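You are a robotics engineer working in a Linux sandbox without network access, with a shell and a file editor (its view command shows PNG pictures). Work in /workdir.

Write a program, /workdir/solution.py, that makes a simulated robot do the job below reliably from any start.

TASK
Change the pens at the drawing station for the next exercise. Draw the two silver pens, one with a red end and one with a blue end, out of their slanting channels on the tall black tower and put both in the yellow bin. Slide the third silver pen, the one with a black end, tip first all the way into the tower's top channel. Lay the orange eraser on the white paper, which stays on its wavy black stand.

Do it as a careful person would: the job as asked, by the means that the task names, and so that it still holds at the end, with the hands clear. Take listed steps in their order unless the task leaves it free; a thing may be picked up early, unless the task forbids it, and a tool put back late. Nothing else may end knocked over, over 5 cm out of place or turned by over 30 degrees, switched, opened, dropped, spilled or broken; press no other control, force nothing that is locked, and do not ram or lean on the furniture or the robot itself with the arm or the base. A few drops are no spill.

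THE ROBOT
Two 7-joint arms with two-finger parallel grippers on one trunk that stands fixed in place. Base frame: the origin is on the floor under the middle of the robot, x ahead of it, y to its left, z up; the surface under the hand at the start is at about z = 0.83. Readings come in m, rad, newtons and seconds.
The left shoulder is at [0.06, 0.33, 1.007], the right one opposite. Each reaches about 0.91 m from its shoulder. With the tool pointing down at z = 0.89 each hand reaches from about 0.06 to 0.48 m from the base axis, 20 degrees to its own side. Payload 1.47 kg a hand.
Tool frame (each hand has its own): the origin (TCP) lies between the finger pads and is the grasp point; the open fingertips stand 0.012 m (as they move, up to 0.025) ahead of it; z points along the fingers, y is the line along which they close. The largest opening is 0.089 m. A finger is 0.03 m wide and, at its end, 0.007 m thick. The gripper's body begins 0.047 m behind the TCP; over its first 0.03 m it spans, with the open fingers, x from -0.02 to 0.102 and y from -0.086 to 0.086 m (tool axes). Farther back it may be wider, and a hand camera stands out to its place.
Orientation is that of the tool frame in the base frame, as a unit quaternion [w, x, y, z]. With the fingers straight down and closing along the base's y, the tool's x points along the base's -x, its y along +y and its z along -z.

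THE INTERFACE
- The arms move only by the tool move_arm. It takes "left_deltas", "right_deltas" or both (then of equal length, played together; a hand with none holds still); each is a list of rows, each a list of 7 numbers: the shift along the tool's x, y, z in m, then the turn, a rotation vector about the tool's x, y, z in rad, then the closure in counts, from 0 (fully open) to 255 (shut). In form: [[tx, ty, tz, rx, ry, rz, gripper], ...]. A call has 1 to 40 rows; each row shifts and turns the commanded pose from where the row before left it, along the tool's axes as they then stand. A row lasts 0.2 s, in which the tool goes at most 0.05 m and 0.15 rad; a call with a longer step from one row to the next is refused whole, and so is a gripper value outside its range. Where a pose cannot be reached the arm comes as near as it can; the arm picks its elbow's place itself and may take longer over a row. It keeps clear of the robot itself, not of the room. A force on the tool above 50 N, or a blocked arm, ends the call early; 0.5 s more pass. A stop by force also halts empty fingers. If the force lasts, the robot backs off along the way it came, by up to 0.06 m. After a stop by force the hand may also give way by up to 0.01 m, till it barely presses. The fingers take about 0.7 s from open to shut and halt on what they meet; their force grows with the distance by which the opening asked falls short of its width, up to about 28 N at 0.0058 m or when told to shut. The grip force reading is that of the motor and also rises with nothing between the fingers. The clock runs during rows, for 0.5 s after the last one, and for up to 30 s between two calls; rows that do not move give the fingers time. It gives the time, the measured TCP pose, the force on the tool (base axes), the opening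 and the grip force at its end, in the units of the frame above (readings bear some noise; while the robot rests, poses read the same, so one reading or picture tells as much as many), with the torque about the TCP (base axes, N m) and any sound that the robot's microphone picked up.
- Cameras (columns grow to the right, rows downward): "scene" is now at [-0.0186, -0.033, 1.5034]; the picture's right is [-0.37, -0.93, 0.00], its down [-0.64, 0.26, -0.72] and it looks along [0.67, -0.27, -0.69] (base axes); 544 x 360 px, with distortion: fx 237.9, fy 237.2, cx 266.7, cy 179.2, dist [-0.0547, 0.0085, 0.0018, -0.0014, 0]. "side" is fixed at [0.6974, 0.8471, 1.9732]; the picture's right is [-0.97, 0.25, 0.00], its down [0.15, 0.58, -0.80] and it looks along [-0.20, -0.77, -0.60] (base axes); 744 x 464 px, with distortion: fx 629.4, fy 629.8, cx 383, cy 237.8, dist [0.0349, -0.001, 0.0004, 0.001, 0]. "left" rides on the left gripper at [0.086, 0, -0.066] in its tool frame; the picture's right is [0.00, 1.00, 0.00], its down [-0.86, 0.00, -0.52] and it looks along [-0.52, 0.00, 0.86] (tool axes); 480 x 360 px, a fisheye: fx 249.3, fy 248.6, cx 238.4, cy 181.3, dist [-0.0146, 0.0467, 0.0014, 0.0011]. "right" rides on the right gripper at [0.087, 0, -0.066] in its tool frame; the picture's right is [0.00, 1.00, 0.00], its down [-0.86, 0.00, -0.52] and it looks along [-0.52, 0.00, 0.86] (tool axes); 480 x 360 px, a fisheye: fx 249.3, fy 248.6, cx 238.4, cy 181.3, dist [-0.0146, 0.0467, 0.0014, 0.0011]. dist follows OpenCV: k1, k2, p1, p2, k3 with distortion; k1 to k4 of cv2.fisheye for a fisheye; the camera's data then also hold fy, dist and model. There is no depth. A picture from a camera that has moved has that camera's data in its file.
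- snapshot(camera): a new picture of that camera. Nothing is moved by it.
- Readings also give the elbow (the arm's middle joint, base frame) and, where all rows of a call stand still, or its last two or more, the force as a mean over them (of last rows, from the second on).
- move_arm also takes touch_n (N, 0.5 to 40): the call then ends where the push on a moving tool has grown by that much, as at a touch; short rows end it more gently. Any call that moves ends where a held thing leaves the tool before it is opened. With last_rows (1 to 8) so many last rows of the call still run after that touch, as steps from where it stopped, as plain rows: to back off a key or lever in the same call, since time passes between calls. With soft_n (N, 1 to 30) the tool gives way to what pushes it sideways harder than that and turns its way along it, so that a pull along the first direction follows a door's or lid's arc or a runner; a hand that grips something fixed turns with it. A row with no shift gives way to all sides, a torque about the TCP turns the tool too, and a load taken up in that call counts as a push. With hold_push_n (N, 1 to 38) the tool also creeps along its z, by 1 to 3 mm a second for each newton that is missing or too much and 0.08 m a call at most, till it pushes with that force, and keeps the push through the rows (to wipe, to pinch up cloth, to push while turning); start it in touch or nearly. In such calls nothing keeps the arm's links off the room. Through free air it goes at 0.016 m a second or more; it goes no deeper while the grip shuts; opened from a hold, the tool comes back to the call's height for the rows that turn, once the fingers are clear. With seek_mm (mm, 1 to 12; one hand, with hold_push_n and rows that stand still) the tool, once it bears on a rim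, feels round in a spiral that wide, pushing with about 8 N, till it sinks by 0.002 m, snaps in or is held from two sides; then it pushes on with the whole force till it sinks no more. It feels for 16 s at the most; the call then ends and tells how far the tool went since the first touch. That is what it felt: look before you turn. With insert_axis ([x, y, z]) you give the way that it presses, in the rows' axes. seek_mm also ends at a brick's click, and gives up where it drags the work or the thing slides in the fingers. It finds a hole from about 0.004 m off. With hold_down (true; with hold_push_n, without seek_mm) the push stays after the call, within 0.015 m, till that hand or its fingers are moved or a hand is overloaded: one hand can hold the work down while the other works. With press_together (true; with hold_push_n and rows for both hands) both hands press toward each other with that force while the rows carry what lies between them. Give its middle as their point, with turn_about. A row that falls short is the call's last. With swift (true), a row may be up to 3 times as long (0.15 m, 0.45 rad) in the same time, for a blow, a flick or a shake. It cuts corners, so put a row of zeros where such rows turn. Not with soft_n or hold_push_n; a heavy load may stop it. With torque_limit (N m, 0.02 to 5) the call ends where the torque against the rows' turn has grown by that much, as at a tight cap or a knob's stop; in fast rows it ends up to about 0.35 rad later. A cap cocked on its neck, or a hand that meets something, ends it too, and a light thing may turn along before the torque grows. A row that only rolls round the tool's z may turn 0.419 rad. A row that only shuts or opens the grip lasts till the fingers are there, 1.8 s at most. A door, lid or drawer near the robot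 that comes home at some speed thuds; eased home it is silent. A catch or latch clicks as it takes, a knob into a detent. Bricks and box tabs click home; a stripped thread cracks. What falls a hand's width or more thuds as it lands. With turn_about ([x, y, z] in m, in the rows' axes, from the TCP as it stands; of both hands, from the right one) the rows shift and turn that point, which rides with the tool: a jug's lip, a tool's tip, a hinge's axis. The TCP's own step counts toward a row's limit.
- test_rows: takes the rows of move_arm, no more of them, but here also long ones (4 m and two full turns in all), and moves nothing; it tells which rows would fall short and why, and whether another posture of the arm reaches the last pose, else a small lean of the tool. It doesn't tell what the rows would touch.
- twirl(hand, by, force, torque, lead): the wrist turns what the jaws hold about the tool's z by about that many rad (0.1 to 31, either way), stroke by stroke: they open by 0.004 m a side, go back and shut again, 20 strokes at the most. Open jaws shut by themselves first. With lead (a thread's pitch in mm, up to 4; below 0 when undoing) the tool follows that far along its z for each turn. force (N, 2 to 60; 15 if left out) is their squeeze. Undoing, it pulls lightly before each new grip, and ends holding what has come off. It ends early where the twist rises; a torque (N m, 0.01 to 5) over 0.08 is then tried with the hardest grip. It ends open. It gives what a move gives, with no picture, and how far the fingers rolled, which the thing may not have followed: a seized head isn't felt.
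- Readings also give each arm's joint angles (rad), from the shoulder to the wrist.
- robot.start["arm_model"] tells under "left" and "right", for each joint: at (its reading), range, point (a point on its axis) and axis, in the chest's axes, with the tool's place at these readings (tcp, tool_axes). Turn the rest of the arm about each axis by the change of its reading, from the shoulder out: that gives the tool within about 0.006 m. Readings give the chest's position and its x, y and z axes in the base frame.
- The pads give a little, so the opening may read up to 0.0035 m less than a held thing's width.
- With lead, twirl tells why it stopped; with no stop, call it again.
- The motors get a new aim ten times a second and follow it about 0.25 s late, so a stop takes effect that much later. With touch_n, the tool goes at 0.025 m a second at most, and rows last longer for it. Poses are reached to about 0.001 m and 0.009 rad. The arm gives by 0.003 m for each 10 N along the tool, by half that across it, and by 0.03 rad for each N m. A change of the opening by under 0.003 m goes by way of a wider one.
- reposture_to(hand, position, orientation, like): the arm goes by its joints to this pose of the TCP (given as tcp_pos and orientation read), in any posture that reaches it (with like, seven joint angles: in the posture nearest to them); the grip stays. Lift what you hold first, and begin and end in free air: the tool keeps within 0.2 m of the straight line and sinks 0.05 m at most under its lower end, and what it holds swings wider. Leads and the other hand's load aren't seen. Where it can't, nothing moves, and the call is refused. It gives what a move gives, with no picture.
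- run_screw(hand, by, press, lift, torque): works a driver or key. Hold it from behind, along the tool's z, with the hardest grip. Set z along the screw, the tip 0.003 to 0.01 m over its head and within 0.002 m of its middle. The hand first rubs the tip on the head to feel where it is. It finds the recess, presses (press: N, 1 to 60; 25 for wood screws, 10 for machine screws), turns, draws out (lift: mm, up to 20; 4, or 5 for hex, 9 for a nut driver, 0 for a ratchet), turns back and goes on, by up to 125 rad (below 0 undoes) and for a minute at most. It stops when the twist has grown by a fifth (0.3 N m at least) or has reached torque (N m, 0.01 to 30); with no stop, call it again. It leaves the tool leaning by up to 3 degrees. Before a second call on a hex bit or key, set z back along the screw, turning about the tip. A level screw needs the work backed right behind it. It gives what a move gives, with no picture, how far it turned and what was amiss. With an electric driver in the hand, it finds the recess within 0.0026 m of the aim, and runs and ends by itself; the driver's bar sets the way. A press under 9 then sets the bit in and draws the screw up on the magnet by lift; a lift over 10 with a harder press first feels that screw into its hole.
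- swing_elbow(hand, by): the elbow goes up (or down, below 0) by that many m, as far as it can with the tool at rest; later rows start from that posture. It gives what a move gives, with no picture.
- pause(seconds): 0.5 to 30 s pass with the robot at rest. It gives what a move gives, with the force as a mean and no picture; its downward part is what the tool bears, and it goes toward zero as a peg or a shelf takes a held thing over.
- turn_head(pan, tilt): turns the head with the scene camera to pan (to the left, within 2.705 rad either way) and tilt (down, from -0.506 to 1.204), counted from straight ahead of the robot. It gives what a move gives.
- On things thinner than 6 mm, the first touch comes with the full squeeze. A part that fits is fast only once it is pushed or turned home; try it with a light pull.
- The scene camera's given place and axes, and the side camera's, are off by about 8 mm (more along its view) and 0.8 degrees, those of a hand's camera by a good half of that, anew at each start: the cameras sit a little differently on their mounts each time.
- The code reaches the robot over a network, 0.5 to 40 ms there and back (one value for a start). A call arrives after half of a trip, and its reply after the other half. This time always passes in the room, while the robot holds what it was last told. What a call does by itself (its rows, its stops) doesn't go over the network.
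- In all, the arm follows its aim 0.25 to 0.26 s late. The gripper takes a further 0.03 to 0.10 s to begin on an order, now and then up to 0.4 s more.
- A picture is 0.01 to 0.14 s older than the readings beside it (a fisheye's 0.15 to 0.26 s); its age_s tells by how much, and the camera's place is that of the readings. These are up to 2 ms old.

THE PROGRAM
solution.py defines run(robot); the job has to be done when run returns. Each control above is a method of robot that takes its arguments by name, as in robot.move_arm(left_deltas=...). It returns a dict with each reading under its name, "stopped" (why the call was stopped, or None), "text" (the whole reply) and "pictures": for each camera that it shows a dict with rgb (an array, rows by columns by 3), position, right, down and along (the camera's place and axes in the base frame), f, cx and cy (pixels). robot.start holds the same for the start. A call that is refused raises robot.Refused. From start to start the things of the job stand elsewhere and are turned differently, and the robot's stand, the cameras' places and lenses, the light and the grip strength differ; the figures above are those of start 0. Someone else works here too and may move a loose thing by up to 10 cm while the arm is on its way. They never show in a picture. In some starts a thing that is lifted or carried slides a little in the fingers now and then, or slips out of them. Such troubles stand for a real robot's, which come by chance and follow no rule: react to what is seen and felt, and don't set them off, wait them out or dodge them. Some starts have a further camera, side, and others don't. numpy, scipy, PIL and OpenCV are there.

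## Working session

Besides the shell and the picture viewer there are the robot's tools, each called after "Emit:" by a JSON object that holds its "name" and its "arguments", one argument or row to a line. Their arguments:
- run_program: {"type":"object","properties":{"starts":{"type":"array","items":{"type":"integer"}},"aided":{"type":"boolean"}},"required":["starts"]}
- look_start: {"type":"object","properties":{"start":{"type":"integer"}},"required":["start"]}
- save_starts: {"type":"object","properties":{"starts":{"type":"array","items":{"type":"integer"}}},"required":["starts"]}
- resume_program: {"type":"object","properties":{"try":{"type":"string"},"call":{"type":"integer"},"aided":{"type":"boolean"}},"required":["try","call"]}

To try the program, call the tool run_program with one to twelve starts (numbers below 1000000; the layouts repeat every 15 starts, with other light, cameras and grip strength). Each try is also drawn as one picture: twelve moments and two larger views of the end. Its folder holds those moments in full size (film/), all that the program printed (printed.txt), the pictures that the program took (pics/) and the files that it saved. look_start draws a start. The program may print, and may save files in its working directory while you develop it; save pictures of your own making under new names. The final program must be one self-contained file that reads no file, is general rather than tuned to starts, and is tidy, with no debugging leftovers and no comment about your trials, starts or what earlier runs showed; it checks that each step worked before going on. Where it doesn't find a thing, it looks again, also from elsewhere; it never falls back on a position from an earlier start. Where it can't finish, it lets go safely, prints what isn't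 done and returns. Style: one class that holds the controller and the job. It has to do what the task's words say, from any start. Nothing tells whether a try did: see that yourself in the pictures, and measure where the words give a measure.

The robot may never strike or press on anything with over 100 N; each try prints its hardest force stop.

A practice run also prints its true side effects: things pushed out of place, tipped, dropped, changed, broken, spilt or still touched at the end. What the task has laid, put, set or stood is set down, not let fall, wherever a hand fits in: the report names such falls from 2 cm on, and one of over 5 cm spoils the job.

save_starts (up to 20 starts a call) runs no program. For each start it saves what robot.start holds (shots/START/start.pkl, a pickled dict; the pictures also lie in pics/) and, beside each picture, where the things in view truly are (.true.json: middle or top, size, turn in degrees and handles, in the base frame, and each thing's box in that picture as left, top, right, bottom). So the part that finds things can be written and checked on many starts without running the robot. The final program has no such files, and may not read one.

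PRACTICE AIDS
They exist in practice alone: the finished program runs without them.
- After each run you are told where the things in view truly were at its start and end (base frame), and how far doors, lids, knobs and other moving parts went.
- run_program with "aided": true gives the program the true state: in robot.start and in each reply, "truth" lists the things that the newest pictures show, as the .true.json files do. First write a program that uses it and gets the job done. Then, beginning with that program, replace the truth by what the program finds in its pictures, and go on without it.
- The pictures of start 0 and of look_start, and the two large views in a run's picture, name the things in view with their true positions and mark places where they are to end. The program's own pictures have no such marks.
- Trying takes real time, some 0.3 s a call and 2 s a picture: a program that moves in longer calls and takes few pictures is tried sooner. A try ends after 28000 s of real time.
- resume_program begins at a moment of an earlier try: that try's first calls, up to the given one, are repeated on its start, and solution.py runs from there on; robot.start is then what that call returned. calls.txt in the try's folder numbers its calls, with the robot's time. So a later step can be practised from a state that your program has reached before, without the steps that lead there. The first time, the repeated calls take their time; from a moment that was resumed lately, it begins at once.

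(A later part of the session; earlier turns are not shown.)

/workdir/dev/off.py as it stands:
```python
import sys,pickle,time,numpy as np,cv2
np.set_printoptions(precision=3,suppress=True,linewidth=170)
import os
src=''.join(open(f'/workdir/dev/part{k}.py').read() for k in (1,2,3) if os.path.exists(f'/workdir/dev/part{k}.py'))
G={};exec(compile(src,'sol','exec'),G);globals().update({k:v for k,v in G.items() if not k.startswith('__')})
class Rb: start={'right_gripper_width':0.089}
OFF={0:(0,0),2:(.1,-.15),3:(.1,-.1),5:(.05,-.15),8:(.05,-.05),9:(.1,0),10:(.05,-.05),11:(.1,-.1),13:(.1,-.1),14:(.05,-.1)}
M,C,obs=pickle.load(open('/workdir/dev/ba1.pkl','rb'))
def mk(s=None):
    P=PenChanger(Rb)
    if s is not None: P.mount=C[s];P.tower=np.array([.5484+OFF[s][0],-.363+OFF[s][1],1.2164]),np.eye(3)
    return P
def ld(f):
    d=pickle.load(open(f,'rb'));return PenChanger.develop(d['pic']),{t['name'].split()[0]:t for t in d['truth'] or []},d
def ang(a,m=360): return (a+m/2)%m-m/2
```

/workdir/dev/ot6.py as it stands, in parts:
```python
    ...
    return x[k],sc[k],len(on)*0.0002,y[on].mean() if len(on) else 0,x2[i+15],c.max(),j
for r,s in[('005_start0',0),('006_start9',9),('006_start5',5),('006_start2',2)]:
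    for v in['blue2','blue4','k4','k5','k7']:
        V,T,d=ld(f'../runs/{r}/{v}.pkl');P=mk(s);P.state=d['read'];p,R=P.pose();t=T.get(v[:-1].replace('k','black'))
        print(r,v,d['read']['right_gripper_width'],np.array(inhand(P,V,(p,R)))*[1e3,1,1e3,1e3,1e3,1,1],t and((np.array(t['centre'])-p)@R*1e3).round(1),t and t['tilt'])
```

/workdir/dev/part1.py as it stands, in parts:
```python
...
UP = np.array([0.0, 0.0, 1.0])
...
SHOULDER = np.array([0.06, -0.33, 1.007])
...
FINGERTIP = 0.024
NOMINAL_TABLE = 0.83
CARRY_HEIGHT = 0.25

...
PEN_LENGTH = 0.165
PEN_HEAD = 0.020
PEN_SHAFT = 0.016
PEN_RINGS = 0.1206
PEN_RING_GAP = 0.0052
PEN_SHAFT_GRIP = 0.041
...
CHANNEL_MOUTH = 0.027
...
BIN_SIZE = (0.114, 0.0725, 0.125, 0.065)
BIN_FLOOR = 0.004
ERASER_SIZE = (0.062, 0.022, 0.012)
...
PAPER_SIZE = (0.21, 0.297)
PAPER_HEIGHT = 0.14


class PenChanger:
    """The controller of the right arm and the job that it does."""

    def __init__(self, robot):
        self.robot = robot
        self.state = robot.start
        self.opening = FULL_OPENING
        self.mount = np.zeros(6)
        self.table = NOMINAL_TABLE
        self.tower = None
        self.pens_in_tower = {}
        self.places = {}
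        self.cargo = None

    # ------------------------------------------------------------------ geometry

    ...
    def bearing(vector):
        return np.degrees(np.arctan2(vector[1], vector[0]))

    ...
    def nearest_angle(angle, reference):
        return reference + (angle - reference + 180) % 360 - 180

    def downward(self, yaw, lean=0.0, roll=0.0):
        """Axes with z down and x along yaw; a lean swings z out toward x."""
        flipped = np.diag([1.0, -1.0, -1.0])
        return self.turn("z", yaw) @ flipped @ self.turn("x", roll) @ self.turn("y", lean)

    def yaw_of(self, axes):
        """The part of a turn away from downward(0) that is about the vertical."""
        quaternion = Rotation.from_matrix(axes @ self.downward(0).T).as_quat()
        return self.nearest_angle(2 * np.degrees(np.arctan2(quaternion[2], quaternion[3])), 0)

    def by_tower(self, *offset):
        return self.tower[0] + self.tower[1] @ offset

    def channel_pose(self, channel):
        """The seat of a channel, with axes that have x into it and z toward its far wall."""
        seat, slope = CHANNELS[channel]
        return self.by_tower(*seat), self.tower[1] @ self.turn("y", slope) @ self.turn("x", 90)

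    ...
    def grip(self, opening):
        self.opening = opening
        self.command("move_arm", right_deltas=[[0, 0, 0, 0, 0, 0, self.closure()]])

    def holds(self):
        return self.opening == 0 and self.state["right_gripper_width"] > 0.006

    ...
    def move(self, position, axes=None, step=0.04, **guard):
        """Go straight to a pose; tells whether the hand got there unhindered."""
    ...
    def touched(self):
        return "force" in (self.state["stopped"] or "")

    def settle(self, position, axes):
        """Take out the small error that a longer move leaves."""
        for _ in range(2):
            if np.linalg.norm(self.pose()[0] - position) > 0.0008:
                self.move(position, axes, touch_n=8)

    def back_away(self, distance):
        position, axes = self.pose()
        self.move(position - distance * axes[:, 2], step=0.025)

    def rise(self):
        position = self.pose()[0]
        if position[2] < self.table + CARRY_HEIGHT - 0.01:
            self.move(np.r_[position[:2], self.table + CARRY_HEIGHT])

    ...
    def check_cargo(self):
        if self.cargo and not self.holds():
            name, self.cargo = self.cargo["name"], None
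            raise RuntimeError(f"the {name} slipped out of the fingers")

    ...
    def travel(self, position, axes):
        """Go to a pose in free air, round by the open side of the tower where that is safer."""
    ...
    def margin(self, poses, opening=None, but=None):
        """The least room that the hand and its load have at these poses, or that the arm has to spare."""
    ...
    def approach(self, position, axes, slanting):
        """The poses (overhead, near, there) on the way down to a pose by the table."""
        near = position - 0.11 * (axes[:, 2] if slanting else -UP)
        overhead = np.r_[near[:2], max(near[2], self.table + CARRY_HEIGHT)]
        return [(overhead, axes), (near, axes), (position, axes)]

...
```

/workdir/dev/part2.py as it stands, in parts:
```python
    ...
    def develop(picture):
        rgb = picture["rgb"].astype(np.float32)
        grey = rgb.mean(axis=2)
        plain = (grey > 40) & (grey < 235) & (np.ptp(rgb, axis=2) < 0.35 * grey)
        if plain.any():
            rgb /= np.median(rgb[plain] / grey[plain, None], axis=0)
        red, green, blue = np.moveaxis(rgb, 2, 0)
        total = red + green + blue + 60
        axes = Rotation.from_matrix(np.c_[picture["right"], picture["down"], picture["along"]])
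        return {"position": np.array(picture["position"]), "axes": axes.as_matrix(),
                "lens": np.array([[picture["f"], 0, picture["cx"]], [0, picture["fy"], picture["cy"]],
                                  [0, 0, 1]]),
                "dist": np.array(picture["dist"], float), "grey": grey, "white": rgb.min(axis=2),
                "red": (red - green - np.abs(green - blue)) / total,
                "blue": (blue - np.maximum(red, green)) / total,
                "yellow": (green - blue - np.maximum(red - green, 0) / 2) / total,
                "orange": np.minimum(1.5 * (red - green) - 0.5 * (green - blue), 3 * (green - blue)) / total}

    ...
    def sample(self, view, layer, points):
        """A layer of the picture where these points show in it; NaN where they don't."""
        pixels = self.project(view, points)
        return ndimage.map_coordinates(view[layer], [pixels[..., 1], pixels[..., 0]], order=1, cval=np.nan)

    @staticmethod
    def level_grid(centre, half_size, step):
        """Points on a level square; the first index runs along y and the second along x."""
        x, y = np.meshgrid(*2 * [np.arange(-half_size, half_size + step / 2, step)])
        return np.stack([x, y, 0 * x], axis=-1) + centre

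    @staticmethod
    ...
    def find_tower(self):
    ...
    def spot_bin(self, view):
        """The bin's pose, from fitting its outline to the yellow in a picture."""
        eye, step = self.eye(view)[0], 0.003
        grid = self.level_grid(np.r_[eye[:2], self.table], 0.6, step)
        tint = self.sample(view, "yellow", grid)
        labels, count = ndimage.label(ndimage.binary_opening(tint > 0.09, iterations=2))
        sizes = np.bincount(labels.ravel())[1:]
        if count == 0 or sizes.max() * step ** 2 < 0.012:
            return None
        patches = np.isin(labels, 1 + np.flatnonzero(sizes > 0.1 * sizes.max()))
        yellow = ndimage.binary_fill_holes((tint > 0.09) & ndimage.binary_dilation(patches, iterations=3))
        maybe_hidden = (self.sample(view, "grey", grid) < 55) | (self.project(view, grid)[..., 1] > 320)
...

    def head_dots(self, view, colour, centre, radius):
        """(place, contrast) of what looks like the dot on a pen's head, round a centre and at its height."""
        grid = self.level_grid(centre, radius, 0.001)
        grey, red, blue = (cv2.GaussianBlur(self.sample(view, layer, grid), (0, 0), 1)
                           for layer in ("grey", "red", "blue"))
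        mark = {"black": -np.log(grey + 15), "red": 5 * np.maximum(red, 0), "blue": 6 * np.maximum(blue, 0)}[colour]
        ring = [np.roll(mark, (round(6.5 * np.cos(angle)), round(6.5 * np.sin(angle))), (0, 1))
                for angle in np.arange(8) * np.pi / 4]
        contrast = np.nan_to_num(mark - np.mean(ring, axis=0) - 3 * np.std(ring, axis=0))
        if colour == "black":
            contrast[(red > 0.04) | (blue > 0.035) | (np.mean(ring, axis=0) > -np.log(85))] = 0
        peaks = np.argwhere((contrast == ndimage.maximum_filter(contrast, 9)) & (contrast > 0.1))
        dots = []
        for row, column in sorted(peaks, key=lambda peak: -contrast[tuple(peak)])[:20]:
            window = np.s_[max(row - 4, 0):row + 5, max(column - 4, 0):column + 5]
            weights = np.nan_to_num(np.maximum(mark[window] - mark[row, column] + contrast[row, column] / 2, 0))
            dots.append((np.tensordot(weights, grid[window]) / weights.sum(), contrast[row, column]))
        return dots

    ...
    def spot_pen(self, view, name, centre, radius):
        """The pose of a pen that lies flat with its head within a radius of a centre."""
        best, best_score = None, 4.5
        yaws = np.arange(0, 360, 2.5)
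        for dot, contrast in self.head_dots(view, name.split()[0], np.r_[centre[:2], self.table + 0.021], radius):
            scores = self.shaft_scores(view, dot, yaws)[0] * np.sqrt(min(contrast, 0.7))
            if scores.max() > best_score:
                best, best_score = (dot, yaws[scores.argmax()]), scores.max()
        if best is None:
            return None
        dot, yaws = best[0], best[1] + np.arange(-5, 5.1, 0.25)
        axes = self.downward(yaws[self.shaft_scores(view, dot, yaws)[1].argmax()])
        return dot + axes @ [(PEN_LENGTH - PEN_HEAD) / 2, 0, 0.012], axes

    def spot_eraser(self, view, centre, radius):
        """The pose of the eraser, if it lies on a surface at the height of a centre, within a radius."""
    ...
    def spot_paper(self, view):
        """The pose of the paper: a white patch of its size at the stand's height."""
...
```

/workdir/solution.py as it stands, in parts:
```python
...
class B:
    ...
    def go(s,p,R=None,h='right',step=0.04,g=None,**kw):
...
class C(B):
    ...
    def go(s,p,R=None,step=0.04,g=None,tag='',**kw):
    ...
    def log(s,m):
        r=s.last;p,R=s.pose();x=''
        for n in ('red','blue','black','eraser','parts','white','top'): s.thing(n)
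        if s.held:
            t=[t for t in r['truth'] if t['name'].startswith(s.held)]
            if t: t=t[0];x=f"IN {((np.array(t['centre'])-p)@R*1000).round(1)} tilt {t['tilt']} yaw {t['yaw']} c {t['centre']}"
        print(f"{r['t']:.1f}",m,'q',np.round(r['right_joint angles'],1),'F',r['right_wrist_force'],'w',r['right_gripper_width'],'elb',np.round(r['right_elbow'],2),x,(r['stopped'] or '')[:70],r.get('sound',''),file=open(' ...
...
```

```bash
cd /workdir/dev; python3 - <<'E'
s=open('part2.py').read()
s=s.replace('''    def level_grid(centre, half_size, step):
        """Points on a level square; the first index runs along y and the second along x."""
        x, y = np.meshgrid(*2 * [np.arange(-half_size, half_size + step / 2, step)])
        return np.stack([x, y, 0 * x], axis=-1) + centre
''','''    def grid(centre, half_size, step, axes=np.eye(3)):
        """Points on a square in the x-y plane of some axes; the first index runs along y, the second along x."""
        x, y = np.meshgrid(*2 * [np.arange(-half_size, half_size + step / 2, step)])
        return np.stack([x, y, 0 * x], axis=-1) @ axes.T + centre
''').replace('self.level_grid','self.grid')
s=s.replace('''    def head_dots(self, view, colour, centre, radius):
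        """(place, contrast) of what looks like the dot on a pen's head, round a centre and at its height."""
        grid = self.grid(centre, radius, 0.001)
''','''    def head_dots(self, view, name, centre, radius, axes=np.eye(3)):
        """(place, contrast) of what looks like the dot on a pen's head, in a plane round a centre."""
        colour, grid = name.split()[0], self.grid(centre, radius, 0.001, axes)
''').replace('self.head_dots(view, name.split()[0], ','self.head_dots(view, name, ')
s+='''    def spot_pen_in_hand(self, name):
        """Where the middle of a pen held by its shaft lies in the tool's axes, from its rings and its dot."""
        view, (position, axes) = self.look(), self.pose()
        eye = (self.eye(view)[0] - position) @ axes
        depth, step = self.cargo["pose"][0][2], 0.0002
        x, y = np.meshgrid(np.arange(0.05, 0.115, step), np.linspace(-0.004, 0.004, 9), indexing="ij")
        top = np.stack([x, y, np.full_like(x, depth - PEN_SHAFT / 2)], axis=-1)
        grey = np.log(self.sample(view, "grey", position + top @ axes.T) + 15)
        lines = np.minimum(np.roll(grey, 9, axis=0), np.roll(grey, -9, axis=0)) - grey
        gap = round(PEN_RING_GAP / 2 / step)
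        pairs = np.nan_to_num(np.minimum(np.roll(lines, gap, axis=0), np.roll(lines, -gap, axis=0))).mean(axis=1)
        if pairs.max() < 0.15:
            return None
        rings = top[pairs.argmax(), 4]
        expected = [rings[0] - PEN_RINGS + PEN_HEAD / 2, 0, depth - PEN_HEAD / 2]
        dots = [(dot - position) @ axes for dot, _ in self.head_dots(view, name, position + axes @ expected, 0.025, axes)]
        dots = [dot for dot in dots if abs(dot[1]) < 0.005]
        if dots:
            sight = dots[0] - eye
            depth = eye[2] + sight[2] * (expected[0] - eye[0]) / sight[0] + PEN_HEAD / 2
        return np.array([rings[0] - PEN_RINGS + PEN_LENGTH / 2, 0, depth])

'''
open('part2.py','w').write(s)
s=open('part1.py').read()
s=s.replace("NOMINAL_TABLE = 0.83\n","CAMERA = np.array([0.087, 0.0, -0.066])\nCAMERA_SIGHT = np.array([-0.326, 0.0, 0.945])\nNOMINAL_TABLE = 0.83\n")
s=s.replace("        self.cargo = None\n\n    # ---","        self.searches = {}\n        self.cargo = None\n\n    # ---")
s=s.replace("PAPER_HEIGHT = 0.14\n",'''PAPER_HEIGHT = 0.14

# Where the table is searched: (x and y in the tower's axes, lean of the hand).
SEARCH_POINTS = [(-0.06, 0.20, 38), (-0.17, 0.0, 19), (-0.17, 0.24, 19), (-0.02, 0.36, 45), (-0.17, 0.42, 19),
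                 (0.03, 0.12, 30), (-0.13, -0.15, 25), (-0.25, 0.10, 10), (0.08, 0.28, 52), (-0.10, 0.10, 19)]
ATTEMPTS = 7
''')
open('part1.py','w').write(s)
E
cat > part3.py <<'E'
    def spot(self, view, name, centre, radius):
        """Note where a thing is, if it shows in this picture; tells whether it does."""
        if name == "bin":
            place = self.spot_bin(view)
        elif name == "paper":
            place = self.spot_paper(view)
        elif name == "eraser":
            place = self.spot_eraser(view, np.r_[centre[:2], self.table], radius)
        else:
            place = self.spot_pen(view, name, centre, radius)
        if place is None or np.linalg.norm((place[0] - SHOULDER)[:2]) > 0.85 or place[0][0] < 0.15:
            return False
        self.places[name] = place
        return True

    def look_at(self, target, lean=19, distance=0.4):
        """A picture with a target a little above its middle, from the steepest pose that has room."""
        yaw = self.bearing(target - SHOULDER) / 2
        poses = [(target - axes @ (CAMERA + distance * CAMERA_SIGHT), axes)
                 for axes in (self.downward(yaw, min(lean + more, 58)) for more in range(0, 40, 8))]
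        self.travel(*max(poses, key=lambda pose: min(self.margin([pose]), 0.02)))
        return self.look()

    def find(self, name):
        """Look for a thing where it was last seen, then all over the table, each time in a new order."""
        turn = self.searches[name] = self.searches.get(name, -1) + 1
        points = [(np.r_[self.by_tower(x, y, 0)[:2], self.table], lean) for x, y, lean in SEARCH_POINTS]
        points = points[turn % 3:] + points[:turn % 3]
        if name in self.places:
            points.insert(0, (self.places.pop(name)[0], 38 if name == "paper" else 19))
        for target, lean in points:
            view = self.look_at(target, lean)
            for other in ("bin", "paper"):
                if other != name and other not in self.places:
                    self.spot(view, other, target, 0.35)
            if self.spot(view, name, target, 0.35):
                return view
        raise RuntimeError(f"the {name} was not found")

    def has_moved(self, name, before, tolerance):
        (old, old_axes), (new, new_axes) = before, self.places[name]
        turned = abs(self.nearest_angle(self.bearing(new_axes[:, 0]) - self.bearing(old_axes[:, 0]), 0))
        if name == "eraser":
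            turned = min(turned, 180 - turned)
        return np.linalg.norm(new - old) > tolerance or turned > 600 * tolerance

    # ------------------------------------------------------------------ picking up and setting down

    @staticmethod
    def fingertip_drop(axes, opening):
        """How far the lowest corner of a finger is below the TCP."""
        return np.abs(axes[2]) @ [0.015, opening / 2 + 0.007, FINGERTIP]

    def grasps(self, name, opening, wanted_lean):
        """Options (cost, hand pose, the thing's pose in the tool's axes) to grip a thing that lies flat."""
        centre, axes = self.places[name]
        if name == "eraser":
            holds = [(abs(x) * 100, x, flip) for x in (0, 0.015, -0.015) for flip in (0, 180)]
        else:
            holds = [(0, PEN_SHAFT_GRIP - PEN_LENGTH / 2, 0)]
            holds += [(4 + abs(x) * 20, x, flip) for x in (0, 0.02, -0.02, 0.04, -0.04) for flip in (0, 180)]
        options = []
        for (cost, x, flip), lean, roll in itertools.product(holds, (0, 10, 20, 32, -10, -20, -32), (0, 10, -10)):
            hand = axes @ self.turn("z", flip) @ self.turn("x", roll) @ self.turn("y", lean)
            height = self.table + 0.0015 + self.fingertip_drop(hand, opening)
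            position = centre + x * axes[:, 0]
            position = position + hand[:, 2] * (height - position[2]) / hand[2, 2]
            winding = abs(self.nearest_angle(self.bearing(hand[:, 0]) - self.bearing(centre - SHOULDER), 0))
            cost += abs(lean - wanted_lean) / 8 + abs(roll) / 5 + winding / 180 + 4 * (name != "eraser" and lean != 0)
            options.append((cost, (position, hand), ((centre - position) @ hand, hand.T @ axes)))
        return options

    def pick_up(self, name, wanted_lean=0):
        """Grip a thing that lies flat, after a close look has found it where it was expected."""
        opening = 0.044 if name == "eraser" else 0.038
        if name not in self.places:
            self.find(name)
        self.grip(opening)
        for _ in range(4):
            planned = self.places[name]
            overhead, near, _ = self.approach(*self.best_option(self.grasps(name, opening, wanted_lean),
                                                                opening, True, name)[1], True)
            self.travel(*overhead)
            self.move(*near, step=0.02)
            view = self.look()
            if not self.spot(view, name, planned[0], 0.18):
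                self.find(name)
            elif not self.has_moved(name, planned, 0.02):
                _, grasp, held = self.best_option(self.grasps(name, opening, wanted_lean), opening, True, name)
                if np.linalg.norm(grasp[1] - near[1]) < 0.4:
                    break
        else:
            raise RuntimeError(f"the {name} does not show clearly from close by")
        self.move(grasp[0] - 0.06 * grasp[1][:, 2], grasp[1], step=0.015)
        self.move(*grasp, touch_n=6)
        if self.touched():
            self.move(self.pose()[0] + 0.0015 * UP)
        if np.linalg.norm(self.pose()[0] - grasp[0]) < 0.008:
            self.grip(0)
        least, most = (0.008, 0.026) if name == "eraser" else (0.012, 0.018)
        gripped = self.holds() and least < self.state["right_gripper_width"] < most
        if gripped:
            self.cargo = {"name": name, "pose": held, "length": ERASER_SIZE[0] if name == "eraser" else PEN_LENGTH}
            del self.places[name]
        else:
            self.grip(opening)
        self.back_away(0.11)
        self.check_cargo()
        if not gripped:
            self.find(name)
            raise RuntimeError(f"the fingers missed the {name}")

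    def resting_pose(self, spot, axes):
        """The hand's pose with its load over a spot in these axes and its fingertips at the spot's height."""
        centre, held = self.cargo["pose"]
        hand = axes @ held.T
        return np.r_[(spot - hand @ centre)[:2], spot[2] + self.fingertip_drop(hand, 0.02)], hand

    def set_down(self, pose, touch, doubt):
        """Lower the load till it touches and let go, unless it touches too early; tells whether it let go."""
        overhead, near, (position, axes) = self.approach(*pose, False)
        self.move(*overhead, step=0.02)
        self.move(*near, step=0.02)
        self.check_cargo()
        self.move(position - doubt * UP, axes, touch_n=touch)
        released = self.holds() and self.pose()[0][2] < position[2] + max(doubt, 0.025)
        if released:
            if self.touched():
                self.move(self.pose()[0] + 0.001 * UP)
            self.grip(self.state["right_gripper_width"] + 0.012)
            self.places[self.cargo["name"]] = self.load_pose()
            self.cargo = None
        self.move(self.pose()[0] + 0.03 * UP, step=0.01)
        self.move(np.r_[self.pose()[0][:2], overhead[0][2]], step=0.025)
        self.check_cargo()
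        return released

    def load_pose(self):
        (position, axes), (centre, held) = self.pose(), self.cargo["pose"]
        return position + axes @ centre, self.downward(self.bearing(axes @ held[:, 0]))

    def lay_aside(self):
        """Set the load down on a free part of the table, turned so that it is easy to pick up again."""
        options = []
        for x, y, yaw in itertools.product((-0.17, -0.11, -0.22), (0.22, 0.15, 0.29, 0.36), range(-90, 181, 30)):
            spot = np.r_[self.by_tower(x, y, 0)[:2], self.table]
            cost = 10 * np.hypot(x + 0.17, y - 0.22) + abs(yaw - 45) / 30
            options.append((cost, self.resting_pose(spot, self.downward(yaw))))
        pose = self.best_option(options, 0.07, False)[1]
        self.travel(*self.approach(*pose, False)[0])
        if not self.set_down(pose, 4, 0.004):
            raise RuntimeError("the table is not free there")

    def let_go(self):
        """Put down whatever is still held: on a free part of the table, or else on what is below."""
        try:
            self.check_cargo()
            if self.cargo:
                self.lay_aside()
        except (RuntimeError, self.robot.Refused) as trouble:
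            print("setback:", trouble)
            if self.holds():
                self.move(np.r_[self.pose()[0][:2], self.table], touch_n=4)
                self.grip(self.state["right_gripper_width"] + 0.012)
                self.rise()
            self.cargo = None

    # ------------------------------------------------------------------ the channels

    def draw_out(self, name):
        """Grip a pen's head from the side and draw it out along its channel."""
        seat, axes = self.channel_pose(self.pens_in_tower[name])
        grasp = seat + axes @ (-0.001, 0.001, -0.007)
        self.grip(0.034)
        self.travel(grasp + axes @ (-0.004, 0, -0.06), axes)
        self.move(grasp + axes @ (-0.004, 0, 0), axes, touch_n=6)
        self.move(grasp, axes, touch_n=4)
        if np.linalg.norm(self.pose()[0] - grasp) < 0.005:
            self.grip(0)
        if self.holds() and 0.016 < self.state["right_gripper_width"] < 0.025:
            self.cargo = {"name": name, "pose": (np.array([0.001 + PEN_LENGTH / 2, 0, 0.007]), np.eye(3)),
                          "length": PEN_LENGTH}
            if self.move(grasp - 0.015 * axes[:, 0], axes, touch_n=15):
                self.move(grasp - 0.185 * axes[:, 0], axes, step=0.015)
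            if self.holds() and (grasp - self.pose()[0]) @ axes[:, 0] > 0.16:
                del self.pens_in_tower[name]
                return
        self.leave_channel()
        self.push_home(name)
        raise RuntimeError(f"the {name} did not come out with the fingers")

    def leave_channel(self):
        self.cargo = None
        self.grip(0.04)
        self.back_away(0.06)

    def slide_in(self, name):
        """Guide the held pen into the top channel as far as the fingers can go, and let go of it."""
        seat, axes = self.channel_pose("top")
        self.travel(seat + axes @ (-0.165, 0.003, -0.017), axes)
        centre = self.spot_pen_in_hand(name)
        self.check_cargo()
        if centre is None:
            raise RuntimeError(f"the {name} does not sit well in the fingers")
        self.cargo["pose"] = centre, self.cargo["pose"][1]
        at_mouth = CHANNEL_MOUTH - centre[0] - PEN_LENGTH / 2
        for side in (0, 0.006, -0.006):
            line = seat + axes @ (0, 0.003, side - centre[2])
            outside = line + (at_mouth - 0.02) * axes[:, 0]
            self.move(outside, axes, step=0.015)
            self.settle(outside, axes)
            self.check_cargo()
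            for _ in range(5):
                self.move(line, axes, touch_n=6)
                depth = (self.pose()[0] - seat) @ axes[:, 0]
                if depth > -0.008 or not self.holds():
                    self.pens_in_tower[name] = "top"
                    self.leave_channel()
                    return
                if depth < at_mouth + 0.01:
                    break
                self.command("pause", seconds=0.5)
                line += axes @ np.clip(0.0005 * (self.state["right_wrist_force"] @ axes) * (0, 1, 1), -0.003, 0.003)
                self.move(line + (depth - 0.002) * axes[:, 0], axes)
            self.move(line + (at_mouth - 0.02) * axes[:, 0], axes, step=0.01)
        raise RuntimeError(f"the {name} does not go into the channel")

    def push_home(self, name):
        """Push a pen in with the side of the fingers; tells whether it was felt to stop at its seat."""
        seat, axes = self.channel_pose(self.pens_in_tower[name])
        self.grip(0.008)
        behind = seat + axes @ (-0.125, -0.015, -0.007)
        self.travel(behind - 0.05 * axes[:, 2], axes)
        self.move(behind, axes, touch_n=6)
        for force in (5, 12):
            self.move(seat + axes @ (-0.005, 0, -0.007), axes, touch_n=force)
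            short = (seat - self.pose()[0]) @ axes[:, 0] - 0.015
            if not self.touched() or short < 0.003:
                break
        if not self.touched():
            del self.pens_in_tower[name]
        home = self.touched() and short < 0.003
        self.move(self.pose()[0] - 0.012 * axes[:, 0], axes, step=0.01)
        self.back_away(0.07)
        return home

    def is_seen_home(self, name):
        """Whether the dot on the side of a pen's head shows where it belongs in the top channel."""
        seat, axes = self.channel_pose("top")
        dot = seat + axes @ (PEN_HEAD / 2, 0, -PEN_HEAD / 2)
        for offset in ((-0.045, 0, -0.07), (-0.03, 0.02, -0.08), (-0.06, -0.02, -0.06)):
            self.travel(seat + axes @ offset, axes)
            if any(np.linalg.norm(place - dot) < 0.006 for place, _ in self.head_dots(self.look(), name, dot, 0.02, axes)):
                return True
        return False

    # ------------------------------------------------------------------ the bin and the paper

    def bin_options(self, side):
        """Options (cost, pose) to lay the held pen along the bin, to one side of its middle line."""
        centre, axes = self.places["bin"]
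        options = []
        for flip, lean, aside in itertools.product((0, 180), (0, -8), (side, 0)):
            lengthwise = axes @ self.turn("z", flip)
            spot = centre + BIN_FLOOR * UP + 0.017 * aside * axes[:, 1] + 0.013 * lengthwise[:, 0]
            roll = -12 * aside * (lengthwise[:, 1] @ axes[:, 1])
            pose = self.resting_pose(spot, lengthwise @ self.turn("x", roll) @ self.turn("y", lean))
            winding = abs(self.nearest_angle(self.yaw_of(pose[1]) - self.bearing(centre - SHOULDER), 0))
            options.append((3 * (aside == 0) + abs(lean) / 16 + winding / 90, pose))
        return options

    def put_in_bin(self, side):
        for _ in range(4):
            planned = self.places["bin"]
            pose = self.best_option(self.bin_options(side), 0.03, False)[1]
            self.travel(*self.approach(*pose, False)[0])
            if not self.spot(self.look(), "bin", planned[0], 0.35) or self.has_moved("bin", planned, 0.012):
                self.find("bin")
                continue
            pose = min((option[1] for option in self.bin_options(side)),
                       key=lambda other: np.linalg.norm(other[0] - pose[0]) + np.linalg.norm(other[1] - pose[1]))
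            if self.set_down(pose, 5, 0.003):
                return
            side = 0
        raise RuntimeError("the pen does not go down into the bin")

    def is_seen_in_bin(self, name):
        """Whether the dot on a pen's head shows on the floor of the bin."""
        view = self.find("bin")
        for shift in (0.05, -0.05, None):
            centre, axes = self.places["bin"]
            for dot, _ in self.head_dots(view, name, centre + (BIN_FLOOR + PEN_HEAD) * UP, 0.15):
                if (np.abs((dot - centre) @ axes)[:2] < BIN_SIZE[:2]).all():
                    return True
            if shift:
                view = self.look_at(centre + shift * axes[:, 0], distance=0.35)
        return False

    def paper_options(self, leans):
        """Options (cost, pose, lean) for the hand over the near half of the paper."""
        centre = self.places["paper"][0]
        heading = self.bearing(centre - SHOULDER)
        spot = centre - 0.035 * self.turn("z", heading)[:, 0]
        return [(abs(lean) / 8 + abs(yaw) / 180, (spot + FINGERTIP * UP, self.downward(heading + yaw, lean)), lean)
                for lean in leans for yaw in range(-150, 181, 30)]

    def is_seen_on_paper(self):
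        view = self.find("paper")
        for lean in (25, 48, None):
            centre, axes = self.places["paper"]
            place = self.spot_eraser(view, centre, 0.2)
            if place and (np.abs((place[0] - centre) @ axes)[:2] < np.array(PAPER_SIZE) / 2 - 0.02).all():
                return True
            if lean:
                view = self.look_at(centre, lean, 0.3)
        return False

    # ------------------------------------------------------------------ the job

    def clear_pen(self, name, again):
        """Bring the red or the blue pen into the bin, from its channel or from where it has fallen."""
        if "bin" not in self.places:
            self.find("bin")
        if name in self.pens_in_tower:
            self.draw_out(name)
        elif again and self.is_seen_in_bin(name):
            return
        else:
            self.pick_up(name)
        self.put_in_bin(1 if name == "red pen" else -1)
        if not self.is_seen_in_bin(name):
            raise RuntimeError(f"the {name} does not show in the bin")
        self.places.pop(name, None)

    def load_pen(self, name, again):
        """Bring the black pen all the way into the top channel."""
        if name not in self.pens_in_tower:
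            if "top" in self.pens_in_tower.values():
                raise RuntimeError("the top channel is not free")
            for _ in range(3):
                self.pick_up(name)
                centre, held = self.cargo["pose"]
                if held[0, 0] > 0.999 and centre[0] > 0.03:
                    break
                self.lay_aside()
            else:
                raise RuntimeError(f"the {name} cannot be gripped behind its middle")
            self.slide_in(name)
        if not (self.push_home(name) and self.is_seen_home(name)):
            raise RuntimeError(f"the {name} is not all the way in the channel")

    def lay_eraser(self, name, again):
        """Lay the eraser on the paper, gripped at the lean with which the arm gets there."""
        if again and self.is_seen_on_paper():
            return
        if not again:
            self.find("paper")
        self.pick_up(name, self.best_option(self.paper_options((0, 10, 20)), 0.03, False, "paper")[2])
        options = []
        for cost, (position, axes), lean in self.paper_options((0, 8, -8, 16, -16)):
            options.append((cost, self.resting_pose(position - FINGERTIP * UP, axes)))
        pose = self.best_option(options, 0.03, False, "paper")[1]
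        self.travel(*self.approach(*pose, False)[0])
        if not self.set_down(pose, 2, 0.035):
            raise RuntimeError("the eraser touched something above the paper")
        del self.places[name]
        if not self.is_seen_on_paper():
            raise RuntimeError("the eraser does not show on the paper")

    def survey(self, name, again):
        """Find the tower, then the bin and the paper, which the hand has to keep clear of."""
        if self.tower is None:
            self.find_tower()
        view = self.find("paper")
        for loose in ("black pen", "eraser"):
            self.spot(view, loose, self.by_tower(-0.1, 0.2, 0), 0.3)

    def attempt(self, step, name):
        for number in range(ATTEMPTS):
            try:
                step(name, number > 0)
                return True
            except (RuntimeError, self.robot.Refused) as trouble:
                print("setback:", trouble)
                self.let_go()
        return False

    def run(self):
        steps = [(self.clear_pen, "red pen", "the red pen is not in the bin"),
                 (self.clear_pen, "blue pen", "the blue pen is not in the bin"),
                 (self.load_pen, "black pen", "the black pen is not all the way in the top channel"),
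                 (self.lay_eraser, "eraser", "the eraser is not on the paper")]
        self.attempt(self.survey, "tower")
        undone = [failure for step, name, failure in steps if not (self.tower and self.attempt(step, name))]
        self.rise()
        print("Not done: " + "; ".join(undone) if undone else "The job is done.")


def run(robot):
    PenChanger(robot).run()
E
cat > dbg.py <<'E'


# ---- practice only
import pickle as _pk, sys as _sys, traceback as _tb, time as _time
class _Dbg(PenChanger):
    n = 0
    seen = {}
    def L(self, *a):
        with open('log.txt', 'a') as f:
            with np.printoptions(precision=3, suppress=True, linewidth=200): print(f"{self.state['t']:.1f}", *a, file=f)
    def command(self, control, **kw):
        super().command(control, **kw); r = self.state; p, R = self.pose()
        st = [f.name for f in _tb.extract_stack()[:-1] if f.name not in ('command', 'move', 'run', 'attempt', '<listcomp>', '<module>', 'w')]
        st = [s for s in st if hasattr(PenChanger, s)]
        if control != 'pause':
            self.L(' ', '>'.join(st[-3:]), control[:5], p, 'q', np.round(r['right_joint angles'], 1), 'F', r['right_wrist_force'], 'w', r['right_gripper_width'], (r['stopped'] or '')[:45], r.get('sound', '') or '')
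    def look(self):
        self.command('pause', seconds=0.5); r = self.robot.snapshot(camera='right'); _Dbg.n += 1
        who = [f.name for f in _tb.extract_stack()[:-1] if hasattr(PenChanger, f.name) and f.name not in ('look_at', 'look')][-1]
        _pk.dump({'pic': r['pictures']['right'], 'read': {k: v for k, v in self.state.items() if k != 'pictures'}, 'truth': r.get('truth'), 'mount': self.mount, 'tower': self.tower, 'table': self.table, 'places': self.places, 'cargo': self.cargo}, open(f'v{self.n:03d}.pkl', 'wb'))
        self.now = {t['name'].split()[0]: t for t in r.get('truth') or []}; x = ''
        if self.cargo and self.cargo['name'].split()[0] in self.now:
            t = self.now[self.cargo['name'].split()[0]]; p, R = self.pose(); x = f"IN {((np.array(t['centre']) - p) @ R * 1000).round(1)} tilt {t['tilt']}"
        self.L('LOOK', f'v{self.n:03d}', who, x)
        return self.develop(r['pictures']['right'])
    def spot(self, view, name, *a):
        ok = super().spot(view, name, *a); t = self.now.get({'bin': 'parts', 'paper': 'white'}.get(name, name.split()[0]))
        self.L('SPOT', name, ok and (self.places[name][0], round(self.bearing(self.places[name][1][:, 0]))), t and (t['centre'], t.get('yaw')) or ''); return ok
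    def best_option(self, options, opening, slanting, but=None):
        o = super().best_option(options, opening, slanting, but)
        self.L('PLAN', but, round(o[0], 2), o[1][0], 'z', o[1][1][:, 2], 'yaw', round(self.yaw_of(o[1][1])), 'room', round(self.margin([o[1]], opening, but), 4)); return o
def _wrap(name):
    def w(self, *a, **k):
        try: r = getattr(PenChanger, name)(self, *a, **k)
        except (RuntimeError, self.robot.Refused) as e: self.L('FAIL', name, e); raise
        self.L('RET', name, r if not isinstance(r, dict) else ''); 
        if name == 'find_tower': self.L('TOWER', (self.tower[0] * 1000).round(1), round(self.bearing(self.tower[1][:, 0]), 2), self.mount * 1000)
        return r
    setattr(_Dbg, name, w)
for _n in 'find_tower measure_tower fit_tower spot_pen_in_hand push_home is_seen_home is_seen_in_bin is_seen_on_paper set_down clear_pen load_pen lay_eraser survey lay_aside'.split(): _wrap(_n)
def run(robot):
    _Dbg(robot).run()
E
cat > mk.sh <<'E'
#!/bin/bash
cd /workdir/dev; cat part1.py part2.py part3.py $@ > ../solution.py; python3 -m py_compile ../solution.py && python3 -m pyflakes ../solution.py 2>/dev/null; wc -l ../solution.py
E
chmod +x mk.sh; ./mk.sh dbg.py
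cat > ot7.py <<'E'
from off import *
for r,s in[('005_start0',0),('006_start9',9),('006_start5',5)]:
    for v in['blue2','blue4','k4','k5','k7']:
        V,T,d=ld(f'../runs/{r}/{v}.pkl');P=mk(s);P.state=d['read'];p,R=P.pose();n=v[:-1].replace('k','black');t=T.get(n)
        P.look=lambda:V;P.cargo={'pose':(np.array([.04,0,.017]),np.eye(3))};c=P.spot_pen_in_hand(n+' pen')
        print(r,v,d['read']['right_gripper_width'],c is not None and (c*1e3).round(1),t and((np.array(t['centre'])-p)@R*1e3).round(1))
P=mk(0);V,T,d=ld('../runs/005_start0/k5.pkl')
for n in('red','blue','black'): print(n,P.spot_pen(V,n+' pen',V['position'],0.35),T[n])
E
python3 ot7.py 2>&1 | grep -v '^  ' | cut -c1-220
```

```text
1087 ../solution.py
005_start0 blue2 0.0154 [37.7  0.  12.2] [39.2  0.2 12.2]
005_start0 blue4 0.0154 [37.9  0.  13. ] [39.3  0.  12.2]
005_start0 k4 0.0159 [37.3  0.  17.9] [37.1  0.  18.1]
005_start0 k5 0.0 False [107.   57.8 330.4]
005_start0 k7 0.0 False [  70.9 -382.5  -33.3]
006_start9 blue2 0.0199 [58.7  0.  10.6] [59.4 -0.8 13.4]
006_start9 blue4 0.0199 False [62. -0. 18.]
006_start9 k4 0.0157 [37.3  0.  15.7] [36.4 -0.2 16.9]
006_start9 k5 0.0157 [36.9  0.  14.4] [37.3  0.3 18.4]
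006_start9 k7 0.0157 [36.3  0.  14.9] [36.8 -0.5 16.5]
006_start5 blue2 0.0 False [111.5  -1.5  12.3]
006_start5 blue4 0.0 False [ 219.1 -104.5  -48.4]
006_start5 k4 0.0162 [35.9  0.  17.1] [37.7 -0.  18.6]
006_start5 k5 0.0 False [ 154.5 -297.4  205.6]
006_start5 k7 0.0 False [  61.2 -386.1 -161.2]
red (array([ 0.297, -0.325,  0.839]), array([[-0.743,  0.669,  0.   ],
blue None {'name': 'blue plotting pen', 'centre': [0.298, -0.483, 0.843], 'size': [0.02, 0.02, 0.165], 'yaw': -90.0, 'tilt': 89, 'foot_top_z': [0.832, 0.854]}
black (array([ 0.473, -0.316,  0.839]), array([[ 0.973, -0.229,  0.   ],
```

Emit:
{"name": "run_program", "arguments": {
  "starts": [0],
  "aided": true
}}

```text
start 0: the program ran to its end; ended at 782 s after 585 calls; force stops 0; side effects: none; picture: runs/009_start0/film.png
truly, at the start (base frame, m): red plotting pen middle [0.625, -0.365, 1.187], turned -29.0 degrees; parts bin middle [0.296, -0.487, 0.892], turned 87.0 degrees; blue plotting pen middle [0.627, -0.362, 1.129], turned 35.0 degrees; black plotting pen middle [0.35, -0.112, 0.839], turned 90.0 degrees; top pen channel top [0.691, -0.363, 1.162], turned 0.0 degrees; eraser middle [0.279, 0.008, 0.836], turned 97.0 degrees; white paper middle [0.613, -0.01, 0.969]; aluminium cube middle [0.389, 0.347, 0.85], turned 91.0 degrees; aluminium cube middle [0.389, 0.305, 0.85], turned 90.0 degrees; aluminium cube middle [0.389, 0.389, 0.85], turned 89.0 degrees; aluminium cube middle [0.431, 0.347, 0.85], turned 91.0 degrees; aluminium cube middle [0.431, 0.305, 0.85], turned 89.0 degrees; aluminium cube middle [0.431, 0.389, 0.85], turned 89.0 degrees; aluminium cube middle [0.473, 0.347, 0.85], turned 90.0 degrees; aluminium cube middle [0.473, 0.305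, 0.85], turned 89.0 degrees; silver cube tray middle [0.431, 0.347, 0.835], turned 90.0 degrees
truly, at the end (base frame, m): red plotting pen middle [0.36, -0.511, 0.875], turned -44.0 degrees; parts bin middle [0.298, -0.49, 0.892], turned 87.0 degrees; blue plotting pen middle [0.422, -0.139, 0.839], turned 147.0 degrees; black plotting pen middle [0.627, -0.363, 1.187], turned 97.0 degrees; top pen channel top [0.691, -0.363, 1.162], turned 0.0 degrees; eraser middle [0.588, -0.028, 0.971], turned 29.0 degrees; white paper middle [0.611, -0.01, 0.969]; reference pin middle [0.664, -0.165, 1.459], slid to 0.0 (shut 0.0, open 0.035); aluminium cube middle [0.389, 0.347, 0.85], turned 91.0 degrees; aluminium cube middle [0.389, 0.305, 0.85], turned 90.0 degrees; aluminium cube middle [0.389, 0.389, 0.85], turned 89.0 degrees; aluminium cube middle [0.431, 0.347, 0.85], turned 91.0 degrees; aluminium cube middle [0.431, 0.305, 0.85], turned 89.0 degrees; aluminium cube middle [0.431, 0.389, 0.85], turned 89.0 degrees; aluminium cube middle [0.473, 0.347, 0.85], turned 90.0 degrees; aluminium cube middle [0.473, 0.305, 0.85], turned 89.0 degrees
truly, parts that move: reference pin slides from 0 (shut) to 35 (open) mm: 0 at the start, 0 to 0 on the way, 0 at the end
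setback: the red pen slipped out of the fingers
setback: the pen does not go down into the bin
setback: the fingers missed the blue pen
setback: the pen does not go down into the bin
setback: the pen does not go down into the bin
setback: the blue pen slipped out of the fingers
setback: the pen does not go down into the bin
setback: the pen does not go down into the bin
setback: the eraser slipped out of the fingers
Not done: the blue pen is not in the bin
```

```bash
cd /workdir; cat > dev/lg.sh <<'E'
#!/bin/bash
# lg.sh run from to [all]
awk -v a=${2:-0} -v b=${3:-99999} '$1>=a && $1<=b' /workdir/runs/$1/log.txt | sed 's/array(//g; s/\[ */[/g; s/  */ /g; s/the force on the tool changed by as much as w/TOUCH/; s/ move_ / /; s/0\.\([0-9]\)/.\1/g' | if [ "$4" = all ]; then cat; elif [ "$4" = noq ]; then sed 's/ q \[[^]]*\]//'; else grep -E 'LOOK|SPOT|PLAN|RET|FAIL|TOWER|TOUCH|left the|thud|force|block' | sed 's/ q \[[^]]*\]//'; fi | cut -c1-190
E
chmod +x dev/lg.sh; dev/lg.sh 009_start0 0 135 noq
```

```text
5.2 survey>find_tower>reach [.33 -.3 1.352] F [.6, .5, -1.4] w .0888 
7.9 survey>find_tower>reach [.361 -.3 1.3 ] F [.4, .1, -.4] w .0888 
9.1 find_tower>reach>raise_elbow swing [.361 -.301 1.3 ] F [-1.1, -.2, .1] w .0888 
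1.1 LOOK v001 find_tower 
11.5 find_tower>measure_tower>reach [.437 -.337 1.194] F [.1, -1.3, .0] w .0888 
12.4 measure_tower>reach>raise_elbow swing [.437 -.337 1.194] F [.1, -.3, -.1] w .0888 
13.5 LOOK v002 measure_tower 
15.1 find_tower>measure_tower>reach [.485 -.267 1.178] F [-.5, .4, .3] w .0888 
16.1 LOOK v003 measure_tower 
16.1 RET fit_tower .12825774765983056
16.1 RET fit_tower .15863527211784856
21.8 find_tower>measure_tower>reach [.517 -.282 1.202] F [-.8, .2, -.7] w .0888 
22.8 LOOK v004 measure_tower 
22.8 RET fit_tower .21768039462429553
22.8 RET measure_tower True
22.8 RET find_tower None
22.8 TOWER [548.1 -362.4 1216.4] -.08 [1.609 2.186 -8.353 -.143 2.145 2.506]
26.6 look_at>travel>reach [.334 -.191 1.104] F [-.4, .1, .2] w .0888 
27.4 travel>reach>raise_elbow swing [.334 -.191 1.104] F [.7, -.1, -.3] w .0888 
28.4 LOOK v005 find 
28.4 SPOT bin ([.297, -.485, .83 ]), -3) ([.296, -.487, .892], 87.0)
28.4 SPOT paper False ([.613, -.01, .969], None)
3.9 look_at>travel>reach [.317 -.359 1.139] F [.2, -.6, .2] w .0888 
31.8 travel>reach>raise_elbow swing [.317 -.358 1.139] F [-.5, .0, 1.0] w .0888 
32.8 LOOK v006 find 
32.8 SPOT paper False ([.613, -.01, .969], None)
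35.5 look_at>travel>reach [.319 -.139 1.139] F [-.1, -1.0, -.2] w .0888 
36.5 travel>reach>raise_elbow swing [.319 -.139 1.139] F [.3, .2, .0] w .0888 
37.5 LOOK v007 find 
37.5 SPOT paper False ([.613, -.01, .969], None)
39.0 look_at>travel>reach [.348 -.064 1.082] F [-.3, 1.0, .2] w .0888 
4.0 travel>reach>raise_elbow swing [.348 -.064 1.082] F [-.6, -.2, -.1] w .0888 
41.0 LOOK v008 find 
41.0 SPOT paper False ([.613, -.01, .969], None)
42.6 look_at>travel>reach [.325 .033 1.138] F [.5, -.5, .3] w .0888 
43.7 LOOK v009 find 
43.7 SPOT paper False ([.613, -.01, .969], None)
46.7 look_at>travel>reach [.46 -.252 1.121] F [.5, .0, .5] w .0888 
47.7 LOOK v010 find 
47.7 SPOT paper False ([.613, -.01, .969], None)
49.8 look_at>travel>reach [.326 -.489 1.132] F [-.3, -.7, .2] w .0888 
51.2 travel>reach>raise_elbow swing [.327 -.489 1.132] F [.3, .2, -1.3] w .0888 
52.2 LOOK v011 find 
52.2 SPOT paper False ([.613, -.01, .969], None)
54.8 look_at>travel>reach [.288 -.263 1.144] F [1.0, -.4, .0] w .0888 
55.8 travel>reach>raise_elbow swing [.288 -.263 1.143] F [.3, .1, -.2] w .0888 
56.8 LOOK v012 find 
56.8 SPOT paper False ([.613, -.01, .969], None)
58.7 look_at>travel>reach [.414 -.127 1.058] F [.2, 1.1, -.4] w .0888 
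6.3 travel>reach>raise_elbow swing [.414 -.128 1.058] F [-.4, .5, -.1] w .0888 
61.3 LOOK v013 find 
61.3 SPOT paper ([.629, -.017, .97 ]), 5) ([.613, -.01, .969], None)
61.3 SPOT black pen ([.35 , -.111, .839]), 90) ([.35, -.112, .839], 9.0)
61.3 SPOT eraser False ([.279, .008, .836], 97.0)
61.3 RET survey None
63.5 clear_pen>draw_out>grip [.414 -.127 1.058] F [.3, .9, .4] w .034 
64.2 draw_out>travel>rise [.412 -.128 1.079] F [-.6, .5, .8] w .034 
67.9 draw_out>travel>reach [.544 -.294 1.222] F [-.4, .2, -.2] w .034 
68.7 travel>reach>raise_elbow swing [.545 -.294 1.221] F [-.1, .3, -.6] w .034 
71.8 clear_pen>draw_out [.544 -.356 1.219] F [-.2, .2, .5] w .034 
72.5 clear_pen>draw_out [.548 -.355 1.218] F [.3, .4, .5] w .034 
73.6 clear_pen>draw_out>grip [.547 -.354 1.218] F [.5, .0, .2] w .0196 
74.7 clear_pen>draw_out [.533 -.355 1.223] F [.5, 1.3, -.9] w .0196 
77.7 clear_pen>draw_out [.376 -.356 1.285] F [-.2, .4, -.6] w .0196 
77.7 PLAN None .82 [.228 -.495 .863] z [-.15 -.198 -.969] yaw -4 room .0077
81.3 put_in_bin>travel>reach [.227 -.493 1.08 ] F [-.6, .6, .3] w .0 stopped in row 13 (right hand): the held thin 
81.3 FAIL clear_pen the red pen slipped out of the fingers
83.0 look_at>travel>reach [.239 -.469 1.14 ] F [.4, .2, .9] w .0 
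84.3 travel>reach>raise_elbow swing [.239 -.469 1.14 ] F [-.1, .1, .7] w .0 
85.3 LOOK v014 find 
85.3 SPOT bin ([.298, -.488, .83 ]), -4) ([.298, -.49, .892], 87.0)
85.3 RET is_seen_in_bin True
85.3 RET clear_pen None
87.4 clear_pen>draw_out>grip [.239 -.469 1.14 ] F [-.4, -.4, -.2] w .034 
91.5 draw_out>travel>reach [.239 -.468 1.14 ] F [.4, -.5, -.3] w .034 
93.7 travel>reach>raise_elbow swing [.239 -.468 1.14 ] F [.2, -.1, .1] w .034 
96.2 draw_out>travel>reach [.542 -.294 1.153] F [-.8, .0, -.6] w .034 
97.7 travel>reach>raise_elbow swing [.542 -.295 1.154] F [-.1, -.9, .2] w .034 
10.6 clear_pen>draw_out [.543 -.354 1.154] F [.9, 1.1, -.2] w .034 
101.5 clear_pen>draw_out [.548 -.356 1.153] F [-.3, .0, .1] w .034 
102.4 clear_pen>draw_out>grip [.547 -.356 1.153] F [-.4, -.7, -.6] w .0194 
103.5 clear_pen>draw_out [.533 -.356 1.157] F [.6, -.3, -.8] w .0198 
106.4 clear_pen>draw_out [.367 -.355 1.204] F [-.3, .8, -1.3] w .0198 
106.4 PLAN None .84 [.23 -.47 .863] z [-.124 .215 -.969] yaw -3 room .0077
109.9 put_in_bin>travel>reach [.232 -.469 1.079] F [-.2, -.4, -.3] w .0193 
111.4 travel>reach>raise_elbow swing [.232 -.47 1.079] F [-.8, .5, .0] w .0193 
112.4 LOOK v015 put_in_bin IN [83.7 -.4 6.7] tilt 81
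112.4 SPOT bin False ([.298, -.49, .892], 87.0)
115.0 look_at>travel>reach [.238 -.471 1.139] F [-.7, .8, -.4] w .0193 
116.0 travel>reach>raise_elbow swing [.238 -.47 1.138] F [-.3, .1, -1.4] w .0193 
117.0 LOOK v016 find IN [83.4 -.9 6.7] tilt 107
117.0 SPOT bin False ([.298, -.49, .892], 87.0)
119.1 look_at>travel>reach [.319 -.359 1.14 ] F [-.2, .4, -1.0] w .0193 
12.7 travel>reach>raise_elbow swing [.318 -.359 1.139] F [.2, .3, -1.2] w .0193 
121.7 LOOK v017 find IN [83.4 -.7 6.6] tilt 108
121.7 SPOT bin ([.298, -.488, .83 ]), -4) ([.298, -.49, .892], 87.0)
121.7 PLAN None .84 [.231 -.47 .863] z [-.124 .215 -.969] yaw -3 room .0077
123.7 put_in_bin>travel>reach [.231 -.469 1.084] F [-.4, 1.1, -.9] w .0193 
124.9 travel>reach>raise_elbow swing [.231 -.47 1.084] F [-.4, .1, -.4] w .0193 
125.9 LOOK v018 put_in_bin IN [84.2 -.4 6.2] tilt 81
125.9 SPOT bin False ([.298, -.49, .892], 87.0)
128.6 look_at>travel>reach [.24 -.471 1.137] F [.1, .2, .1] w .0193 
129.7 travel>reach>raise_elbow swing [.24 -.47 1.137] F [-.3, .2, -1.4] w .0193 
13.7 LOOK v019 find IN [83.9 -.8 7. ] tilt 107
13.7 SPOT bin False ([.298, -.49, .892], 87.0)
133.7 look_at>travel>reach [.32 -.139 1.141] F [.0, .5, -.3] w .0193 
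134.6 travel>reach>raise_elbow swing [.319 -.139 1.14 ] F [.1, .1, -.9] w .0193 
```

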